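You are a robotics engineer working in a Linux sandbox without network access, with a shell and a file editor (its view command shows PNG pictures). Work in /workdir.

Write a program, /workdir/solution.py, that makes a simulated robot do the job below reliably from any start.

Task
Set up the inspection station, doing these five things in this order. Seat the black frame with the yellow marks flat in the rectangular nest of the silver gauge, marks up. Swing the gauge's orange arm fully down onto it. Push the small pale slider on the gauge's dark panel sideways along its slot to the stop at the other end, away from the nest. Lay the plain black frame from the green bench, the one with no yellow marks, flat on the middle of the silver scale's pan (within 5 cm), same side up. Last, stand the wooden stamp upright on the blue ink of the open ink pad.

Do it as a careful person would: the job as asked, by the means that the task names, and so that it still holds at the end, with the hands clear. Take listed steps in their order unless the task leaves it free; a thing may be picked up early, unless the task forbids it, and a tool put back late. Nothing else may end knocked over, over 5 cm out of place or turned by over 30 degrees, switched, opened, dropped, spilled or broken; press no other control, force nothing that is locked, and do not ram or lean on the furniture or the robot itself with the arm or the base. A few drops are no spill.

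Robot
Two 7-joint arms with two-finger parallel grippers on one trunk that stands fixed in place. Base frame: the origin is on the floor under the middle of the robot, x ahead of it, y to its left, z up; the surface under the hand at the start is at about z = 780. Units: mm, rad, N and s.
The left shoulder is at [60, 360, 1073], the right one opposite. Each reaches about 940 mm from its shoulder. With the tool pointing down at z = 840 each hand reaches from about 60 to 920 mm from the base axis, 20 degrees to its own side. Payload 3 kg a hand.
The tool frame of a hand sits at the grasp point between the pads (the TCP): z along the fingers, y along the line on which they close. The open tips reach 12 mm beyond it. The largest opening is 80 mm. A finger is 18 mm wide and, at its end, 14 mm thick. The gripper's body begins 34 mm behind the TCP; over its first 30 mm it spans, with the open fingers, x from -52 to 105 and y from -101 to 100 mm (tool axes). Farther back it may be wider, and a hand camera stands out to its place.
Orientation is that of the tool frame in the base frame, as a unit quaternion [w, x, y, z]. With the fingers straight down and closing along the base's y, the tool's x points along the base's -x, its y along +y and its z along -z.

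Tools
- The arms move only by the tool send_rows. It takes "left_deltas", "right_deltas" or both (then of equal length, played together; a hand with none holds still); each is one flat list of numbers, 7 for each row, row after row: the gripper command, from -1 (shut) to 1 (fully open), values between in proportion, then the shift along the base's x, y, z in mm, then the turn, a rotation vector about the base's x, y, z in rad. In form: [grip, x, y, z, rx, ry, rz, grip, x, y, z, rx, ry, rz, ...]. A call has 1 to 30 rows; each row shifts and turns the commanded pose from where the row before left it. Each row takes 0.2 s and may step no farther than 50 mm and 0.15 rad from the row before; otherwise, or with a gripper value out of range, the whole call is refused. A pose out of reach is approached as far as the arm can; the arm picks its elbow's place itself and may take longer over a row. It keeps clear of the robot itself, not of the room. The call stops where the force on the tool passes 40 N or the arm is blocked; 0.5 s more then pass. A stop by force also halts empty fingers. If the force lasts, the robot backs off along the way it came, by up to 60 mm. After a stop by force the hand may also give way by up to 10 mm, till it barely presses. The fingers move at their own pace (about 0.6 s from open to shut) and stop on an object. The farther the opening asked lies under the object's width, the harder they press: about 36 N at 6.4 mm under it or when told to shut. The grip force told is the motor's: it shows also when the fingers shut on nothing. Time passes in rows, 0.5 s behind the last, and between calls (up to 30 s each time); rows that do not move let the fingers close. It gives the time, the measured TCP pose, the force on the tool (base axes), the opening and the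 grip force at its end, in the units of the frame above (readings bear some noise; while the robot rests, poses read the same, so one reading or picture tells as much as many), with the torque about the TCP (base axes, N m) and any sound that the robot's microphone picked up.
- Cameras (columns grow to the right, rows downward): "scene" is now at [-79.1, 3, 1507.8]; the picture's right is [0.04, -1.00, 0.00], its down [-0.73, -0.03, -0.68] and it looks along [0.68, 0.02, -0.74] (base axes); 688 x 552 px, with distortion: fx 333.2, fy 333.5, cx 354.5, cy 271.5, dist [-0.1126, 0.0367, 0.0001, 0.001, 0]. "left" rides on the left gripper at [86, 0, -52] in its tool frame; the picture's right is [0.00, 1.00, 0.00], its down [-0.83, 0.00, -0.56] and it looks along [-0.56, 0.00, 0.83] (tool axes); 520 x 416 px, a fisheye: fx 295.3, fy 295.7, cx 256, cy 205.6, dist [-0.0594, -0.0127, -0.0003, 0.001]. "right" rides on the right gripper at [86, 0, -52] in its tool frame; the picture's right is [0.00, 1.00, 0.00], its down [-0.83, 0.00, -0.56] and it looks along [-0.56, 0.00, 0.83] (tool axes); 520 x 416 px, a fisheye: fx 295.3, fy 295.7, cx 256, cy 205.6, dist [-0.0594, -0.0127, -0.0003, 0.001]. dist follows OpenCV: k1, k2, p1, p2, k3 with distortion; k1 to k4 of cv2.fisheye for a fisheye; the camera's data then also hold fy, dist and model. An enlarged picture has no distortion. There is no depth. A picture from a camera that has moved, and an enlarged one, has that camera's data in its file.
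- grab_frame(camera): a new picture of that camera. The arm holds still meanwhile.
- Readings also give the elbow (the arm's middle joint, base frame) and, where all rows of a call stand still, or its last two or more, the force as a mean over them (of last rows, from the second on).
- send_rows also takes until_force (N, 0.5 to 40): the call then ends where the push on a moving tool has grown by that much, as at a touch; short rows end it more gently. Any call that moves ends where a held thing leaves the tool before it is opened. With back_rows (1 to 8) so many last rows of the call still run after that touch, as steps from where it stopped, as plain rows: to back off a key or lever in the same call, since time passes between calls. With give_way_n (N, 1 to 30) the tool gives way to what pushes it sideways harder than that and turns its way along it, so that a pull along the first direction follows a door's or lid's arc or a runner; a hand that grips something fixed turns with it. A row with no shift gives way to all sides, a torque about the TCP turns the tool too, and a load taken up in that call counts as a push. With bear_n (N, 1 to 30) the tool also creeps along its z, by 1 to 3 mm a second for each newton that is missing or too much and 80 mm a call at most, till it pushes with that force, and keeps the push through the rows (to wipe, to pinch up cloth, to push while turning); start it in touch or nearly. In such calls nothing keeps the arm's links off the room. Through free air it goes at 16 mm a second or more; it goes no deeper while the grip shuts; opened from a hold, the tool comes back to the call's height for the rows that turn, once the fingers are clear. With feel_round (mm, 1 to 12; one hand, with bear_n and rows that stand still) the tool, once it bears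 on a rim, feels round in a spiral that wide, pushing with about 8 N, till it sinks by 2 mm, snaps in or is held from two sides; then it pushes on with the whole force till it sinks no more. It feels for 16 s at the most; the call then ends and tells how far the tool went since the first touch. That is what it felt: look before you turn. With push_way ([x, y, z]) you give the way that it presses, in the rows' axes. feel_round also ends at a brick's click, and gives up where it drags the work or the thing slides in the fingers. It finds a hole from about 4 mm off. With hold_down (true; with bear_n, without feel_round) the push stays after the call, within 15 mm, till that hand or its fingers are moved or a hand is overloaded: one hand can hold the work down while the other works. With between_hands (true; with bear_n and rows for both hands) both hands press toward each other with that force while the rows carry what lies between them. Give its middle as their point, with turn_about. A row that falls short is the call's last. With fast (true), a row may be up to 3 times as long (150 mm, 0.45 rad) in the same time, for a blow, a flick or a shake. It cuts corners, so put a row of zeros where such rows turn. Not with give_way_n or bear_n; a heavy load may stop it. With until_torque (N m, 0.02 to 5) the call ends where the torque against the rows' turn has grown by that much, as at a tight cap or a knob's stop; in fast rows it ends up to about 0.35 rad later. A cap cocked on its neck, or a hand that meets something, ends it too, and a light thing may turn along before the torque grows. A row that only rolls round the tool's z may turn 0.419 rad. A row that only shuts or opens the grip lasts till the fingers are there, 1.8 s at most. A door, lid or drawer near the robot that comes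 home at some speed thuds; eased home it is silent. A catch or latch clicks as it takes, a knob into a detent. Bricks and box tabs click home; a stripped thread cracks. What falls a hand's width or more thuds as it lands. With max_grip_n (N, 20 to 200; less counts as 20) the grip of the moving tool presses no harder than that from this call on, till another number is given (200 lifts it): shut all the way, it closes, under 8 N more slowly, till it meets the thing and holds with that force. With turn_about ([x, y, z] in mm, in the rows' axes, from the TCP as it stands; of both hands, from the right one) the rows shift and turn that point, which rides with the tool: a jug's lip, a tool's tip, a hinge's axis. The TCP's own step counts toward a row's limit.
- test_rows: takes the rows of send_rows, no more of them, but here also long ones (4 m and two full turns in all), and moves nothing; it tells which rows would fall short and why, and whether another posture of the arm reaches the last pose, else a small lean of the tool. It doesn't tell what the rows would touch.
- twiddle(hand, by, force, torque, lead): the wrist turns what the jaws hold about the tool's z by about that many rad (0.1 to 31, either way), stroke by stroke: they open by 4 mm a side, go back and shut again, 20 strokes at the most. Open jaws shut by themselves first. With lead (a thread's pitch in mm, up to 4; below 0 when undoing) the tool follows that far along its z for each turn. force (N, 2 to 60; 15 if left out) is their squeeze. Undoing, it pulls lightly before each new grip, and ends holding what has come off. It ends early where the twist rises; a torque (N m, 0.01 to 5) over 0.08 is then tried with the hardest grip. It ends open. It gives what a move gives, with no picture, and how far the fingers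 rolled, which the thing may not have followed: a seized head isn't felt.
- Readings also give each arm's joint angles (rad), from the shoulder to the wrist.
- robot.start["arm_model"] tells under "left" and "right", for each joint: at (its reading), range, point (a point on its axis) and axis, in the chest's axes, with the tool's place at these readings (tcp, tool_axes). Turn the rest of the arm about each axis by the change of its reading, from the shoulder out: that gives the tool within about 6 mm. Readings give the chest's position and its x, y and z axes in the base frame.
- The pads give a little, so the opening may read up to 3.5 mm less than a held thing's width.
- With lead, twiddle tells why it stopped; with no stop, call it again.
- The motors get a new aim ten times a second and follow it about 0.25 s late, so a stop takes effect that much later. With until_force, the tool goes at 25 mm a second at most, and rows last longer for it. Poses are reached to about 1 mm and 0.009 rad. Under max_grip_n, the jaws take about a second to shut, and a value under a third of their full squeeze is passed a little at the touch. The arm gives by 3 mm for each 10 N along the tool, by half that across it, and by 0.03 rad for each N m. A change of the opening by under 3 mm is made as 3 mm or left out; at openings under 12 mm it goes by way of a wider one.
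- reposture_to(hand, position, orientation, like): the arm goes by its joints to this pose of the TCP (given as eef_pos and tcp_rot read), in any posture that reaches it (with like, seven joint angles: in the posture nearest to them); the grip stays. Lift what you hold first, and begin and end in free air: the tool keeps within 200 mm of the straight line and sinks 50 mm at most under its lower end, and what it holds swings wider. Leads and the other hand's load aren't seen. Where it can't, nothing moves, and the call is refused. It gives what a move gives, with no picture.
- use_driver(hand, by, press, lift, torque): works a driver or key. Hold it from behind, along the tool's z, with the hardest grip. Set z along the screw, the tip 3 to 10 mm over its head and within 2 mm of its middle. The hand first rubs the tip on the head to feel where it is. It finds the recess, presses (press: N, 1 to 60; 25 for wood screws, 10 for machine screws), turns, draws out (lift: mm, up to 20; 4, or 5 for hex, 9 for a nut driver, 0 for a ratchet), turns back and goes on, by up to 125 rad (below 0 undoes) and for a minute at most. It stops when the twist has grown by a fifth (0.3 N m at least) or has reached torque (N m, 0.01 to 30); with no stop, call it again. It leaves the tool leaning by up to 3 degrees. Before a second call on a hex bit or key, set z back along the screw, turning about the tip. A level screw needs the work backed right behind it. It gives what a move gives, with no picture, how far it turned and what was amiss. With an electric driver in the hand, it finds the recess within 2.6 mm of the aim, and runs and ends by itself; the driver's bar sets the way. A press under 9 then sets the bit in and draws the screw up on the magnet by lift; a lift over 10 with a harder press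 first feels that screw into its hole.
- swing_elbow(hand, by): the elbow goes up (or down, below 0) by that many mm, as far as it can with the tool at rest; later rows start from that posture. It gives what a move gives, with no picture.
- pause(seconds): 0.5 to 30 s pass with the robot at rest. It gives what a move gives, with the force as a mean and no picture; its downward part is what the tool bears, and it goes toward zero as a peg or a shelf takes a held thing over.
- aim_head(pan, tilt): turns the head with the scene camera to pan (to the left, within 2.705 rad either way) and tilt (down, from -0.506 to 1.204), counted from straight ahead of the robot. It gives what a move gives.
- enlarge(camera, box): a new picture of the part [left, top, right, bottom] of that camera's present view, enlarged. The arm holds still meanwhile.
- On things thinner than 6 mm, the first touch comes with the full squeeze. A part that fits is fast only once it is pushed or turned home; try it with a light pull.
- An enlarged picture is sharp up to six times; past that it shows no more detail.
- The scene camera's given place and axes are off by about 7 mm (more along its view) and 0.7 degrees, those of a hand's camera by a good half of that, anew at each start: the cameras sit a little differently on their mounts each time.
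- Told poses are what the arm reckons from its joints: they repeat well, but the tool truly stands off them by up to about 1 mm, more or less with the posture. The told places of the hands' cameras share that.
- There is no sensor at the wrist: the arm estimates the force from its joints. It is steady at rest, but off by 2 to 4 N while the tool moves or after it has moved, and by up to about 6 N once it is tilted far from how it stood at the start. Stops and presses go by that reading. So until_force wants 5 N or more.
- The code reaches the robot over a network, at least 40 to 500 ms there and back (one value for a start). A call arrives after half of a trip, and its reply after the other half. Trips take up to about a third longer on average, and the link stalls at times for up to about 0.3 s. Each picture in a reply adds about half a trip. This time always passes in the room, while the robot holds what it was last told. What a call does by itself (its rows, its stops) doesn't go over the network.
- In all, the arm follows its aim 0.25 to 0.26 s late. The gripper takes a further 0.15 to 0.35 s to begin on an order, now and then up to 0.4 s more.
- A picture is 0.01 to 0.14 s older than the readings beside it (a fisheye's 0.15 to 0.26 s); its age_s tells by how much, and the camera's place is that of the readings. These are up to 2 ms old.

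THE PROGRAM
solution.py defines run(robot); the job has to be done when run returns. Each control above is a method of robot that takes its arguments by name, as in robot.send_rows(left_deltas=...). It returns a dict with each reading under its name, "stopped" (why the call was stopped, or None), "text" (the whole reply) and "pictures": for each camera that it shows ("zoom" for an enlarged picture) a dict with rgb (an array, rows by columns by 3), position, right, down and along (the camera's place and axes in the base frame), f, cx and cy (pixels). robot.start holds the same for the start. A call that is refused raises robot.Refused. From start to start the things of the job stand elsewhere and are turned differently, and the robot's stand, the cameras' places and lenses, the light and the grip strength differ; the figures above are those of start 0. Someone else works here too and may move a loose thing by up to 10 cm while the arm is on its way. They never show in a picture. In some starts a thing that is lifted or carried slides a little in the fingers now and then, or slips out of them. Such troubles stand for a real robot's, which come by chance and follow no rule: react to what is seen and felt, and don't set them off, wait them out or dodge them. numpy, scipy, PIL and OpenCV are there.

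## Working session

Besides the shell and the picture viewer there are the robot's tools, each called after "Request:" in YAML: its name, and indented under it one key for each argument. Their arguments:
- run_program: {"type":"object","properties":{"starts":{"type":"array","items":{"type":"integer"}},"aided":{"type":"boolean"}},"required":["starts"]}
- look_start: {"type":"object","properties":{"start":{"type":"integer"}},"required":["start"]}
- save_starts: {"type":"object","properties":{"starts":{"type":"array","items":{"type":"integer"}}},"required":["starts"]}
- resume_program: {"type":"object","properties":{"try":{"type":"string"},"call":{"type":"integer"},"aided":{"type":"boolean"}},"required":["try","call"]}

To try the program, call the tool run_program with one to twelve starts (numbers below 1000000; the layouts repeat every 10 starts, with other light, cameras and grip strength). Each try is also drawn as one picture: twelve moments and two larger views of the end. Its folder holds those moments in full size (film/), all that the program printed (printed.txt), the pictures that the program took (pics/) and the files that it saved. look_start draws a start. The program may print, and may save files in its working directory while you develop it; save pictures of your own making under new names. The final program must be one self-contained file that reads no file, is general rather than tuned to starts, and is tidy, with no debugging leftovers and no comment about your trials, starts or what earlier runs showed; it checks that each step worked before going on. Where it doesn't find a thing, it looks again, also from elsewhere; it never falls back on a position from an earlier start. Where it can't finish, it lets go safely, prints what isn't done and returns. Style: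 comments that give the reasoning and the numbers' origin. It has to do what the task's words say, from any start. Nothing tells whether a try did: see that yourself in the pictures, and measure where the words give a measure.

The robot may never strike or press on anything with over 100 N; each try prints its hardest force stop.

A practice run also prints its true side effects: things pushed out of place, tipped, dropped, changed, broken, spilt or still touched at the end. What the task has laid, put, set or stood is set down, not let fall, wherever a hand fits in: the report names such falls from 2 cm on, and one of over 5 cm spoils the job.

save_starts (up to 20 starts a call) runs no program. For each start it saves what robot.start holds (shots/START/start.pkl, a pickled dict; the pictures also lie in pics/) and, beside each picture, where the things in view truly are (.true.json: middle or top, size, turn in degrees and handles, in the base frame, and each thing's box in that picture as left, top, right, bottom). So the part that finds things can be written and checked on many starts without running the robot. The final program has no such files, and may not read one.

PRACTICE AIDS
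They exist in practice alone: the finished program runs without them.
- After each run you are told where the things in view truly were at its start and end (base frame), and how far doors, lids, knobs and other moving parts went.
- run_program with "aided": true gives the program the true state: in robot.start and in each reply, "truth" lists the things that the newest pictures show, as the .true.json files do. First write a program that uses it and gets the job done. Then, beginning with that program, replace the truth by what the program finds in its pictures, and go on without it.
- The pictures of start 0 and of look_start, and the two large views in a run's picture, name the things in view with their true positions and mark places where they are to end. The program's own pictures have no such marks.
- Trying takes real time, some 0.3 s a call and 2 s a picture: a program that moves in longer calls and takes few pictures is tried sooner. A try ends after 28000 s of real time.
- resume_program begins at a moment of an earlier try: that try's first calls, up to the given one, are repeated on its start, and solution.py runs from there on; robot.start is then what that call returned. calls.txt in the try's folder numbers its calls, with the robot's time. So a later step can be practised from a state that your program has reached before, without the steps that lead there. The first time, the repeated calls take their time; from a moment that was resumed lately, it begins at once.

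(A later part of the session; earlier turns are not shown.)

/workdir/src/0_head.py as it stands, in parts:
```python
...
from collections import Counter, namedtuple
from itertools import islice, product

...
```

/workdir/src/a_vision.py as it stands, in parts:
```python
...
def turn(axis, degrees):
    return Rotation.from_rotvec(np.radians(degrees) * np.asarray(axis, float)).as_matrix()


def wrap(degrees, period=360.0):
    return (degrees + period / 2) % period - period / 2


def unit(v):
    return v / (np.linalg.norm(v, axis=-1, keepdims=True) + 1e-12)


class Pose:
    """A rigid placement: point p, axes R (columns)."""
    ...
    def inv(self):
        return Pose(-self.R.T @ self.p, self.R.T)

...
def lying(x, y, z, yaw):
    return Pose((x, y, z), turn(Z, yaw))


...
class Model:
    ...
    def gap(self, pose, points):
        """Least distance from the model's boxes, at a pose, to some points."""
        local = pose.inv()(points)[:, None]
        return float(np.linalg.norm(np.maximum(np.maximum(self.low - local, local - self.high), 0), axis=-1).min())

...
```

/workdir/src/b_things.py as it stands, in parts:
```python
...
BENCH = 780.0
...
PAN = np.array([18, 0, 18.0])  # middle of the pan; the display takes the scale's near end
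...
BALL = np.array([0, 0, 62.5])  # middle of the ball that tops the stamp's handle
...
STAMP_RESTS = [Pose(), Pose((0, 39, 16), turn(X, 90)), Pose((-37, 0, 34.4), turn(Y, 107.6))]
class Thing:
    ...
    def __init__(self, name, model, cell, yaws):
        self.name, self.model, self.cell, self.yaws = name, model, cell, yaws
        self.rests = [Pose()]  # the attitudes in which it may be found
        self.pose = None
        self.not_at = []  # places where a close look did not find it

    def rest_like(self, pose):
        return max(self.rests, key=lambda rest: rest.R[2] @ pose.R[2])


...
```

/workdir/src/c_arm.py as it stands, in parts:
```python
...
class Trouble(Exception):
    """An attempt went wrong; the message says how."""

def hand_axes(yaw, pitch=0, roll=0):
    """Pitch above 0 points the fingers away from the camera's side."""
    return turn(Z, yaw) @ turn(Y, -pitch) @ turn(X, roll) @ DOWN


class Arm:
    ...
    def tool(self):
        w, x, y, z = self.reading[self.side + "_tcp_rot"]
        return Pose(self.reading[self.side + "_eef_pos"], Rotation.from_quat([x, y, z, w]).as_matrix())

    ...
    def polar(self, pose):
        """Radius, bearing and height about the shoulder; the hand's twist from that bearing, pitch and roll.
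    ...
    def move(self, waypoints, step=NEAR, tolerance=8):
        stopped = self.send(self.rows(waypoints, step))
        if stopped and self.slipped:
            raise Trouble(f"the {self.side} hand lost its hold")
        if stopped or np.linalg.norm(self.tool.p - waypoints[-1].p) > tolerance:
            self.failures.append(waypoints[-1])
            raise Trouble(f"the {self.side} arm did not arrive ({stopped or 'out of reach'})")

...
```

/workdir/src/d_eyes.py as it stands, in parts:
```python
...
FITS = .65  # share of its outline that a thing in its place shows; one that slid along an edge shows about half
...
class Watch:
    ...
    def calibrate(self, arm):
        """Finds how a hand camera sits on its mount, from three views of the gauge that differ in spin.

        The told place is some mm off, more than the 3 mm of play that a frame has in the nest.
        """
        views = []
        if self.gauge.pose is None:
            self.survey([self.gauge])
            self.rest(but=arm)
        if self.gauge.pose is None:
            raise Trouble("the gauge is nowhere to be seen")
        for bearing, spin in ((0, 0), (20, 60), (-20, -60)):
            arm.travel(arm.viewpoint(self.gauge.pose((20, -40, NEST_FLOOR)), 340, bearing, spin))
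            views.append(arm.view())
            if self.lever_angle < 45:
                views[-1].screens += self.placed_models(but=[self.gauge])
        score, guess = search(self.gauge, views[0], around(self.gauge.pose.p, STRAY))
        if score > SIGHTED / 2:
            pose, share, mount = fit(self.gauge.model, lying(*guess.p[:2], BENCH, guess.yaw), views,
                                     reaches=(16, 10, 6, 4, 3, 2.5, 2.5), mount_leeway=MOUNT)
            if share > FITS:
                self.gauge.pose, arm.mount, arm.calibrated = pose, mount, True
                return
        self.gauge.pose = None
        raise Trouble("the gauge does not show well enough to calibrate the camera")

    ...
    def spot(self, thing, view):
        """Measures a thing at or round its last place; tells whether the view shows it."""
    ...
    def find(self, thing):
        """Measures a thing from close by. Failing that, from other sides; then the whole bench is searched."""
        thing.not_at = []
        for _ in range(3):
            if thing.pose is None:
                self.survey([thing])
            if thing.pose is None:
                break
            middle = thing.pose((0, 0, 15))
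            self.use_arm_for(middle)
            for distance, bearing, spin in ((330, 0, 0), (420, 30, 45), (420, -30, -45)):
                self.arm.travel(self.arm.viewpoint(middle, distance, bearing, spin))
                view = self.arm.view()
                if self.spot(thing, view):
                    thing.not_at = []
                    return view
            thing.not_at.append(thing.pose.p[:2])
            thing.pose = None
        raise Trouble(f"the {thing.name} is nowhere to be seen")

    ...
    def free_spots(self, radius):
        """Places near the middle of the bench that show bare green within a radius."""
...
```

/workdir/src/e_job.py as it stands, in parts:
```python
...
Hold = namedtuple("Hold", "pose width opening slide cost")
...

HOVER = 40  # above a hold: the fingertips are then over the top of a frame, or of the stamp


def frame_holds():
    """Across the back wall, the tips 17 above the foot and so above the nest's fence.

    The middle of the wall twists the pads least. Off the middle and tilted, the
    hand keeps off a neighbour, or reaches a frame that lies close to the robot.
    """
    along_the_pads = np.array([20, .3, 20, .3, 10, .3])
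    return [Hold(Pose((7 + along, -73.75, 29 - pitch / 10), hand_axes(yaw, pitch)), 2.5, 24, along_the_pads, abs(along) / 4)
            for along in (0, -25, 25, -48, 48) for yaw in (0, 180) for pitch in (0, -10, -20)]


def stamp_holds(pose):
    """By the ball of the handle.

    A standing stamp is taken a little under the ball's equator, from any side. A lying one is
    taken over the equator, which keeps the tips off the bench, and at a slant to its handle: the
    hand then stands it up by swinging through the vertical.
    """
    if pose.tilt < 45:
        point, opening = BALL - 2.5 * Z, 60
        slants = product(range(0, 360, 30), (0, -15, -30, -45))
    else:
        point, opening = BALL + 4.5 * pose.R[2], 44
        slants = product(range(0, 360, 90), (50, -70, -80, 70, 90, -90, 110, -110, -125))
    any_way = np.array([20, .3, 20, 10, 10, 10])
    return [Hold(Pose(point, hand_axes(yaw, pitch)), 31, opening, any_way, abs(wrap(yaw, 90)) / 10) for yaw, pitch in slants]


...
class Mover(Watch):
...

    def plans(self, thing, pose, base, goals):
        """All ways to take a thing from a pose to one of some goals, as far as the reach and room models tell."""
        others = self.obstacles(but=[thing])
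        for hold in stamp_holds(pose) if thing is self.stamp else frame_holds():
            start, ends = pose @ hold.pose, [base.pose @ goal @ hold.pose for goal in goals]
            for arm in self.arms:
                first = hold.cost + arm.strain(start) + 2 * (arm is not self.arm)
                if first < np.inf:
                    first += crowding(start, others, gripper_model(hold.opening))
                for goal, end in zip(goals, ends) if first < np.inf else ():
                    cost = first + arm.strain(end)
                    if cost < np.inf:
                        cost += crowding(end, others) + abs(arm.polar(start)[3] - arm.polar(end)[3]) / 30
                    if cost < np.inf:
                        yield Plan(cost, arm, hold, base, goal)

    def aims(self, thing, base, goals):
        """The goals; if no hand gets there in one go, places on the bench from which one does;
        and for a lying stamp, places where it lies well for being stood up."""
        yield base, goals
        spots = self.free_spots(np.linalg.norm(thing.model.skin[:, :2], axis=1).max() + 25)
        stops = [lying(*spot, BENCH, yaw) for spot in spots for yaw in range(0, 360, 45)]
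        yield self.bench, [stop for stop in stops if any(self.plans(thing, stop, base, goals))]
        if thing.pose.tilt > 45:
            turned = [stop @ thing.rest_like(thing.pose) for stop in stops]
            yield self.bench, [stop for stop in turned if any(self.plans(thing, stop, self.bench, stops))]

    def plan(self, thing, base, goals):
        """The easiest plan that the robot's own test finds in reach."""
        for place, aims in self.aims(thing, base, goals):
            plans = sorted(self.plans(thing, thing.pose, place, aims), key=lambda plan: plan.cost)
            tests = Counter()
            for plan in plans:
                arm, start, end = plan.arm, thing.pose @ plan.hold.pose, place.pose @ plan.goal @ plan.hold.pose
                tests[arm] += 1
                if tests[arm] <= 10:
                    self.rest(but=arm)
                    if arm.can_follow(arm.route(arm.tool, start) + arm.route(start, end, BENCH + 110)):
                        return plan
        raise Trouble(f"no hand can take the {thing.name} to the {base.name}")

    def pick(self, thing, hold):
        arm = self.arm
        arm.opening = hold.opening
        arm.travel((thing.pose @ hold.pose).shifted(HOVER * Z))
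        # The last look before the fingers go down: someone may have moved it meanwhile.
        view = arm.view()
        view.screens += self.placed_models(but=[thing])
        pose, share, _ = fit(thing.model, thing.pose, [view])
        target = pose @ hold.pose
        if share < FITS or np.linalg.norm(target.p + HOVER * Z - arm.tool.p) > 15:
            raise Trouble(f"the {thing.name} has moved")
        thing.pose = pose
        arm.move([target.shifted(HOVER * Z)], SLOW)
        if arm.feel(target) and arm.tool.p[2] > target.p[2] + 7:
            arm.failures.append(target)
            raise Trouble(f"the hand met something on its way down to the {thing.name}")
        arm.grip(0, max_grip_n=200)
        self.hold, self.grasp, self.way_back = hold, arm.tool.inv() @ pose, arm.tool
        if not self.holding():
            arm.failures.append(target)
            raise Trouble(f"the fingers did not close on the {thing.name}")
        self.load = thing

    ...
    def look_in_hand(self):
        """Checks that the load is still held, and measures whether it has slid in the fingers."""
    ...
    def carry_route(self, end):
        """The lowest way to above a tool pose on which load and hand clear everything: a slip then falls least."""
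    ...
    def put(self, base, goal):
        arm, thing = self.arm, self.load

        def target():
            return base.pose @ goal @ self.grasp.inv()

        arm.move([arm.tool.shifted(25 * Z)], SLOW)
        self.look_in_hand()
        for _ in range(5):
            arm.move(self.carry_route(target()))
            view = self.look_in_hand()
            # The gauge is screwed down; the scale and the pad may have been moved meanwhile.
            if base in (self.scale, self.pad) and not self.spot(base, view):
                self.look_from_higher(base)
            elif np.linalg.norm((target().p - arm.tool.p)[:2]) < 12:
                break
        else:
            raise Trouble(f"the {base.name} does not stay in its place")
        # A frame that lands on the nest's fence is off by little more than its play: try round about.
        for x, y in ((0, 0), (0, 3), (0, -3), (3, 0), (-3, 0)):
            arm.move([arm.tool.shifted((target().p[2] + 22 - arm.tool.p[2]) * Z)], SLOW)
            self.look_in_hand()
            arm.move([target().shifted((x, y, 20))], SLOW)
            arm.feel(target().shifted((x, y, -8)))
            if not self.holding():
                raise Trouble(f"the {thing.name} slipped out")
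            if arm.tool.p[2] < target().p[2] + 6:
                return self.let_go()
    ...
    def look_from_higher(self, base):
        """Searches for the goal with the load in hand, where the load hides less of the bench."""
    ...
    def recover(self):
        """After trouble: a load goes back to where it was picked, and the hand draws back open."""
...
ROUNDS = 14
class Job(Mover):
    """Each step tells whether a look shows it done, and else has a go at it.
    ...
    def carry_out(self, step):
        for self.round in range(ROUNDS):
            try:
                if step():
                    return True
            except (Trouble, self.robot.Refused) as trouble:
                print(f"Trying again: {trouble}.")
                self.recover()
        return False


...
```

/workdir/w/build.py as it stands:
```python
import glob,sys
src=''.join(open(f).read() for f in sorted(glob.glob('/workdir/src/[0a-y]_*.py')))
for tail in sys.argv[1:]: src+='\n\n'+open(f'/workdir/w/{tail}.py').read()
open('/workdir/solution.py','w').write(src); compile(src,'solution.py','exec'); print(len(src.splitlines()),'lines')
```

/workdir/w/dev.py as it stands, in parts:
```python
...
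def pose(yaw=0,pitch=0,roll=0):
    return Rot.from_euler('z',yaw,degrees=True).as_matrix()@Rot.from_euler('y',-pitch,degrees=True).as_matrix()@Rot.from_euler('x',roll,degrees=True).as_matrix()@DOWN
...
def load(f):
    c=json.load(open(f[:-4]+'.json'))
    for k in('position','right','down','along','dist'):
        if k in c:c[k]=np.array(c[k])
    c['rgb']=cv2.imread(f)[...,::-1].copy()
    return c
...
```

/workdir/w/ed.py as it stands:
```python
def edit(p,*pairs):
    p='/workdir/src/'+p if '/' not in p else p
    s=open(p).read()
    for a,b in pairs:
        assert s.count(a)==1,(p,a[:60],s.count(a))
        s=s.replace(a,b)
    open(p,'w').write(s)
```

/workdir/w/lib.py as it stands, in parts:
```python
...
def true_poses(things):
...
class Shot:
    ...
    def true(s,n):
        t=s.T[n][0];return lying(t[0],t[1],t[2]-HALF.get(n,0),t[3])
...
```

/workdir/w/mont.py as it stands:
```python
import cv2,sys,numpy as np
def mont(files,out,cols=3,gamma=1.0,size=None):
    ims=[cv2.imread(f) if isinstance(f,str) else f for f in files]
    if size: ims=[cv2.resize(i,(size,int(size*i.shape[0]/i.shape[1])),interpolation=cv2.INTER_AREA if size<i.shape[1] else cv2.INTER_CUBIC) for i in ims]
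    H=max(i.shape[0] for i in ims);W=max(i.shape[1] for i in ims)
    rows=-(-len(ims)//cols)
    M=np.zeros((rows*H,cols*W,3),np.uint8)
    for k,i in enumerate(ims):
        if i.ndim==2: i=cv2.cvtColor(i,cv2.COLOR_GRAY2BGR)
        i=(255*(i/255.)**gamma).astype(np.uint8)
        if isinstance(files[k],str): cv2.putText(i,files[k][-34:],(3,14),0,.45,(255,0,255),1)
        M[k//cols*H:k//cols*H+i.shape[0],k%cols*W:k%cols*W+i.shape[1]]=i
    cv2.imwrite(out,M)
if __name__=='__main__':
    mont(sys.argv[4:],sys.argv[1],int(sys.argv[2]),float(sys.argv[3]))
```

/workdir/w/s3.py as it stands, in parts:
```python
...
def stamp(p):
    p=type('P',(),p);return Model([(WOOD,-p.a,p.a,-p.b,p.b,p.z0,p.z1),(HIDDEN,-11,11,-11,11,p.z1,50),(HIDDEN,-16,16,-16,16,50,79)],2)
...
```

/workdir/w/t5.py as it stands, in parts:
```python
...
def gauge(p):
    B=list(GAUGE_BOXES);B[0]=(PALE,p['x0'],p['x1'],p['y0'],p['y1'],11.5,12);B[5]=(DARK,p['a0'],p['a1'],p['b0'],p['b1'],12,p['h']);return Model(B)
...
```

View /workdir/w/a.png

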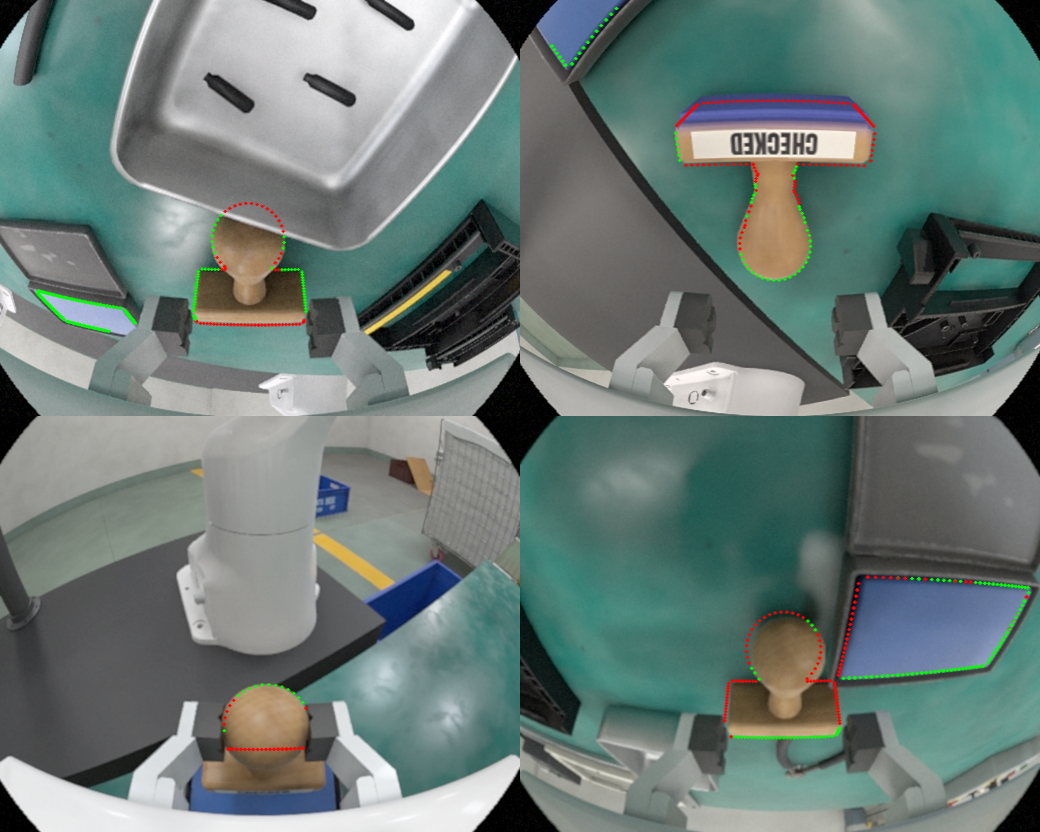

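```bash
cd /workdir && cat > w/e1.py <<'E'
import sys;sys.path.insert(0,'/workdir/w')
from ed import edit
edit('0_head.py',("from itertools import","from functools import lru_cache\nfrom itertools import"))
edit('b_things.py',("""        self.not_at = []  # places where a close look did not find it
""","""        self.not_at = []  # places where a close look did not find it
        self.doubted_at = np.zeros(3)  # where the look before a pick last failed
"""))
edit('c_arm.py',('''def hand_axes(''','''class Lost(Trouble):
    """A thing is nowhere to be seen."""


def hand_axes('''))
edit('d_eyes.py',('''raise Trouble(f"the {thing.name} is nowhere to be seen")''','''raise Lost(f"the {thing.name} is nowhere to be seen")'''),
('''raise Trouble("the gauge is nowhere to be seen")''','''raise Lost("the gauge is nowhere to be seen")'''))
edit('e_job.py',
('''top of a frame, or of the stamp

''','''top of a frame, or of the stamp
ALONG_THE_PADS = np.array([20, .3, 20, .3, 10, .3])
ANY_WAY = np.array([20, .3, 20, 10, 10, 10])
EASY = 60  # cost of a plan: one that is short of room for the fingers, or has failed before, is above this

'''),
('''    along_the_pads = np.array([20, .3, 20, .3, 10, .3])
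''',''),
("24, along_the_pads,","24, ALONG_THE_PADS,"),
('''    hand then stands it up by swinging through the vertical.
    """
    if pose.tilt < 45:
        point, opening = BALL - 2.5 * Z, 60
        slants = product(range(0, 360, 30), (0, -15, -30, -45))
    else:
        point, opening = BALL + 4.5 * pose.R[2], 44
        slants = product(range(0, 360, 90), (50, -70, -80, 70, 90, -90, 110, -110, -125))
    any_way = np.array([20, .3, 20, 10, 10, 10])
    return [Hold(Pose(point, hand_axes(yaw, pitch)), 31, opening, any_way, abs(wrap(yaw, 90)) / 10) for yaw, pitch in slants]
''','''    hand then stands it up by swinging through the vertical. Where its ball is hemmed in, an end
    of its block serves to lay it somewhere else first.
    """
    if pose.tilt < 45:
        return [Hold(Pose(BALL - 2.5 * Z, hand_axes(yaw, pitch)), 31, 60, ANY_WAY, abs(wrap(yaw, 90)) / 10)
                for yaw in range(0, 360, 30) for pitch in (0, -15, -30, -45)]
    up = pose.R[2]
    holds = [Hold(Pose(BALL + 4.5 * up, hand_axes(yaw, pitch)), 31, 44, ANY_WAY, 0)
             for yaw in range(0, 360, 90) for pitch in (50, -70, -80, 70, 90, -90, 110, -110, -125)]
    down = -unit(up * (1, 1, 0))
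    for end, closing, pitch in product((-21, 21), (Z, -Z), (0, 20, -20)):
        if end * up[0] > -10:  # not the end that it stands on
            axes = np.column_stack([np.cross(closing, down), closing, down]) @ turn(Y, pitch)
            holds.append(Hold(Pose((end, 0, 8) + 5 * up, axes), 16, 30, ALONG_THE_PADS, 5))
    return holds
'''),
('''    def plans(self, thing, pose, base, goals):
        """All ways to take a thing from a pose to one of some goals, as far as the reach and room models tell."""''',
'''    def plans(self, thing, pose, base, goals, limit):
        """The ways to take a thing from a pose to one of some goals that cost less than a limit."""'''),
('''                if first < np.inf:
                    first +=''','''                if first < limit:
                    first +='''),
("if first < np.inf else ():","if first < limit else ():"),
('''                    if cost < np.inf:
                        cost +=''','''                    if cost < limit:
                        cost +='''),
('''                    if cost < np.inf:
                        yield''','''                    if cost < limit:
                        yield'''),
('''        """The goals; if no hand gets there in one go, places on the bench from which one does;
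        and for a lying stamp, places where it lies well for being stood up."""
        yield base, goals
        spots = self.free_spots(np.linalg.norm(thing.model.skin[:, :2], axis=1).max() + 25)
        stops = [lying(*spot, BENCH, yaw) for spot in spots for yaw in range(0, 360, 45)]
        yield self.bench, [stop for stop in stops if any(self.plans(thing, stop, base, goals))]
        if thing.pose.tilt > 45:
            turned = [stop @ thing.rest_like(thing.pose) for stop in stops]
            yield self.bench, [stop for stop in turned if any(self.plans(thing, stop, self.bench, stops))]
''','''        """The goals; if no hand gets there in one go, places on the bench from which one does; and for a
        lying stamp, places where it lies well for being stood up. First by easy plans, then by any."""

        @lru_cache
        def stops():
            spots = self.free_spots(np.linalg.norm(thing.model.skin[:, :2], axis=1).max() + 25)
            return [lying(*spot, BENCH, yaw) for spot in spots for yaw in range(0, 360, 45)]

        for limit in (EASY, np.inf):
            yield base, goals, limit
            yield self.bench, [stop for stop in stops() if any(self.plans(thing, stop, base, goals, limit))], limit
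            if thing.pose.tilt > 45:
                turned = (stop @ thing.rest_like(thing.pose) for stop in stops())
                yield self.bench, [stop for stop in turned if any(self.plans(thing, stop, self.bench, stops(), limit))], limit
'''),
('''        for place, aims in self.aims(thing, base, goals):
            plans = sorted(self.plans(thing, thing.pose, place, aims), key''','''        for place, aims, limit in self.aims(thing, base, goals):
            plans = sorted(self.plans(thing, thing.pose, place, aims, limit), key'''),
('''        target = pose @ hold.pose
        if share < FITS or np.linalg.norm(target.p + HOVER * Z - arm.tool.p) > 15:
            raise Trouble(f"the {thing.name} has moved")
        thing.pose = pose
''','''        if share > FITS and np.linalg.norm(pose(hold.pose.p) - thing.pose(hold.pose.p)) < 15:
            thing.pose = pose
        elif np.linalg.norm(thing.pose.p - thing.doubted_at) > 5:  # found there once more, it is this view that is poor
            thing.doubted_at = thing.pose.p
            raise Trouble(f"the {thing.name} may have moved")
        target = thing.pose @ hold.pose
'''),
("hold, arm.tool.inv() @ pose, arm.tool","hold, arm.tool.inv() @ thing.pose, arm.tool"),
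('''        for _ in range(5):
            arm.move(self.carry_route(target()))
            view = self.look_in_hand()
            # The gauge is screwed down; the scale and the pad may have been moved meanwhile.
            if base in (self.scale, self.pad) and not self.spot(base, view):
                self.look_from_higher(base)
''','''        # The gauge is screwed down; the scale and the pad may have been moved meanwhile.
        in_doubt = base in (self.scale, self.pad)
        for _ in range(5):
            arm.move(self.carry_route(target()))
            view, expected = self.look_in_hand(), base.pose
            if in_doubt and not self.spot(base, view):
                self.look_from_higher(base)
                in_doubt = np.linalg.norm(base.pose.p - expected.p) > 5  # else the load merely hid it
'''),
('''        for self.round in range(ROUNDS):
            try:''','''        losses = 0
        for self.round in range(ROUNDS):
            try:'''),
('''                print(f"Trying again: {trouble}.")
                self.recover()
''','''                print(f"Trouble: {trouble}.")
                self.recover()
                losses += isinstance(trouble, Lost)
                if losses == 2:
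                    break
'''))
E
python3 w/e1.py && cat w/t13.py && python3 --version
```

```text
from lib import *
from multiprocessing import Pool
import time
class Fake:
    start=pickle.load(open('/workdir/shots/0/start.pkl','rb'));Refused=RuntimeError
def one(i):
    rng=np.random.default_rng(i);job=Job(Fake());T=true_poses(json.load(open(f'/workdir/shots/{i}/pics/000_scene.true.json'))['things'])
    for t in job.things:t.pose=T.get(t.name)
    if job.gauge.pose is None or job.scale.pose is None:return f'{i} missing'
    def best(th,pose,base,goals):
        p=min(job.plans(th,pose,base,goals),key=lambda p:p.cost,default=None);return p
    def show(p,pose):return 'NONE' if p is None else f'{p.arm.side[0]}{p.cost:.0f} pitch {p.arm.polar(pose@p.hold.pose)[4]:.0f}>{p.arm.polar(p.base.pose@p.goal@p.hold.pose)[4]:.0f}'
    o=[str(i)]
    def trial(th,base,goals):
        P=th.pose;o.append(show(best(th,P,base,goals),P));bad=0
        for k in range(12):
            a=k*30;Q=P.shifted(turn(Z,a)@(90*X))
            if Q.p[0]>240 and not any(job.plans(th,Q,base,goals)):bad+=1
        o.append(f'bad{bad}')
    trial(job.marked,job.gauge,[lying(0,0,12,-90)]);job.marked.pose=job.gauge.pose@lying(0,0,12,-90);job.lever_angle=0
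    trial(job.plain,job.scale,[lying(*PAN,y) for y in range(0,360,90)]);job.plain.pose=job.scale.pose@lying(*PAN,90)
    G=[lying(0,0,14,y) for y in(0,180)];trial(job.stamp,job.pad,G)
    c=[0,0,0,0];t0=time.time()
    stops=[lying(430,y,780,yaw) for y in(0,130) for yaw in range(0,360,45)]
    for k in range(30):
        s=rng.uniform(0,.85);p=(1-s)*job.stamp.pose.p+s*job.pad.pose.p+55*turn(Z,(a:=rng.uniform(0,360)))@X
        Q=lying(*p[:2],780,a+90)@STAMP_RESTS[1]
        if any(job.plans(job.stamp,Q,job.pad,G)):c[0]+=1
        elif any(job.plans(job.stamp,Q,job.bench,stops)):c[1]+=1
        elif any(job.plans(job.stamp,Q,job.bench,[s@STAMP_RESTS[1] for s in stops])):c[2]+=1
        else:c[3]+=1
    return ' | '.join(o)+f' lying {c} {time.time()-t0:.0f}s'
with Pool(2) as P:print('\n'.join(P.map(one,range(10))))
Python 3.13.15
```

```bash
cd /workdir && cat > w/t13.py <<'E'
from lib import *
from multiprocessing import Pool
import time
class Fake:
    start=pickle.load(open('/workdir/shots/0/start.pkl','rb'));Refused=RuntimeError
def one(i):
    rng=np.random.default_rng(i);job=Job(Fake());T=true_poses(json.load(open(f'/workdir/shots/{i}/pics/000_scene.true.json'))['things'])
    for t in job.things:t.pose=T.get(t.name)
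    if job.gauge.pose is None or job.scale.pose is None:return f'{i} missing'
    def best(th,pose,base,goals):
        p=min(job.plans(th,pose,base,goals,np.inf),key=lambda p:p.cost,default=None);return p
    def show(p,pose):return 'NONE' if p is None else f'{p.arm.side[0]}{p.cost:.0f} pitch {p.arm.polar(pose@p.hold.pose)[4]:.0f}>{p.arm.polar(p.base.pose@p.goal@p.hold.pose)[4]:.0f}'
    o=[str(i)]
    def trial(th,base,goals):
        P=th.pose;o.append(show(best(th,P,base,goals),P))
    trial(job.marked,job.gauge,[lying(0,0,12,-90)]);job.marked.pose=job.gauge.pose@lying(0,0,12,-90);job.lever_angle=0
    trial(job.plain,job.scale,[lying(*PAN,y) for y in range(0,360,90)]);job.plain.pose=job.scale.pose@lying(*PAN,90)
    G=[lying(0,0,14,y) for y in(0,180)];trial(job.stamp,job.pad,G)
    job.free_spots=lambda r:[np.array(p) for p in((430,0),(430,130),(430,-130))]
    job.stamp.rests=STAMP_RESTS;c=Counter();t0=time.time();home=job.stamp.pose
    for k in range(14):
        s=rng.uniform(0,1);p=(1-s)*home.p+s*job.pad.pose.p+55*turn(Z,(a:=rng.uniform(0,360)))@X
        Q=lying(*p[:2],780,a+90)@STAMP_RESTS[1]
        if job.pad.model.gap(job.pad.pose,Q(job.stamp.model.skin)*(1,1,0)+(0,0,794))<4:continue
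        job.stamp.pose=Q
        for n,(place,aims,limit) in enumerate(job.aims(job.stamp,job.pad,G)):
            p=min(job.plans(job.stamp,Q,place,aims,limit),key=lambda p:p.cost,default=None)
            if p:c[str(n)+('b' if p.hold.width<20 else '')]+=1;break
        else:c['none']+=1
    return ' | '.join(o)+f' lying {dict(c)} {time.time()-t0:.0f}s'
with Pool(2) as P:print('\n'.join(P.map(one,range(10))))
E
time python3 w/t13.py
```

```text
0 | l8 pitch -0>-0 | r32 pitch -20>-20 | r6 pitch -0>-0 lying {'0': 1, '1': 1, '2b': 1} 2s
1 | r7 pitch -0>-0 | r13 pitch -10>-10 | r4 pitch -0>-0 lying {'0': 11} 1s
2 | l8 pitch -0>-0 | r26 pitch -20>-20 | l21 pitch -30>-30 lying {'2b': 2, '0': 8, '1': 2} 4s
3 | r8 pitch -0>-0 | r8 pitch -0>-0 | l21 pitch -15>-15 lying {'0': 8, '2b': 4} 5s
4 | r6 pitch -0>-0 | r22 pitch -20>-20 | l20 pitch -30>-30 lying {'0': 4, '2b': 1} 1s
5 | l8 pitch -0>-0 | r19 pitch -20>-20 | l14 pitch -15>-15 lying {'0': 13} 1s
6 | l36 pitch -0>-0 | r14 pitch -10>-10 | l11 pitch -15>-15 lying {'2b': 2, '0': 4} 2s
7 | r24 pitch -10>-10 | r6 pitch -0>-0 | l21 pitch -15>-15 lying {'0': 3, '2b': 4, '1': 1} 6s
8 | l15 pitch -0>-0 | r11 pitch -0>-0 | l13 pitch -15>-15 lying {'0': 4, '2b': 5, '1': 2} 6s
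9 | r8 pitch -0>-0 | r19 pitch -10>-10 | l22 pitch -30>-30 lying {'0': 8, '1': 3} 4s
real	0m21.880s
user	0m34.975s
sys	0m4.154s
```

```bash
cd /workdir && sed -i "s/if p:c\[str(n)+('b' if p.hold.width<20 else '')\]+=1;break/if p:c[str(n)+('b' if p.hold.width<20 else '')]+=1;o+=[f'{p.cost:.0f}:{np.round(p.arm.polar(Q@p.hold.pose)).astype(int)}']*(n==2 and i in(3,8));break/" w/t13.py && python3 w/t13.py | sed -n '4p;9p'
```

```text
3 | r8 pitch -0>-0 | r8 pitch -0>-0 | l21 pitch -15>-15 | 18:[290  44 801  22 -20   0] | 7:[344  54 801  42   0   0] | 8:[341  55 801  66   0   0] | 19:[571 -66 801  30   0   0] lying {'0': 8, '2b': 4} 5s
8 | l15 pitch -0>-0 | r11 pitch -0>-0 | l13 pitch -15>-15 | 20:[293  12 801  33 -20   0] | 16:[720  66 801  17   0   0] | 16:[739  66 801  57   0   0] | 17:[276   7 801 -44 -20   0] | 20:[292  10 801  42 -20   0] lying {'0': 4, '2b': 5, '1': 2} 6s
```

```bash
cd /workdir && python3 w/build.py dbg drop
```

```text
1384 lines
```

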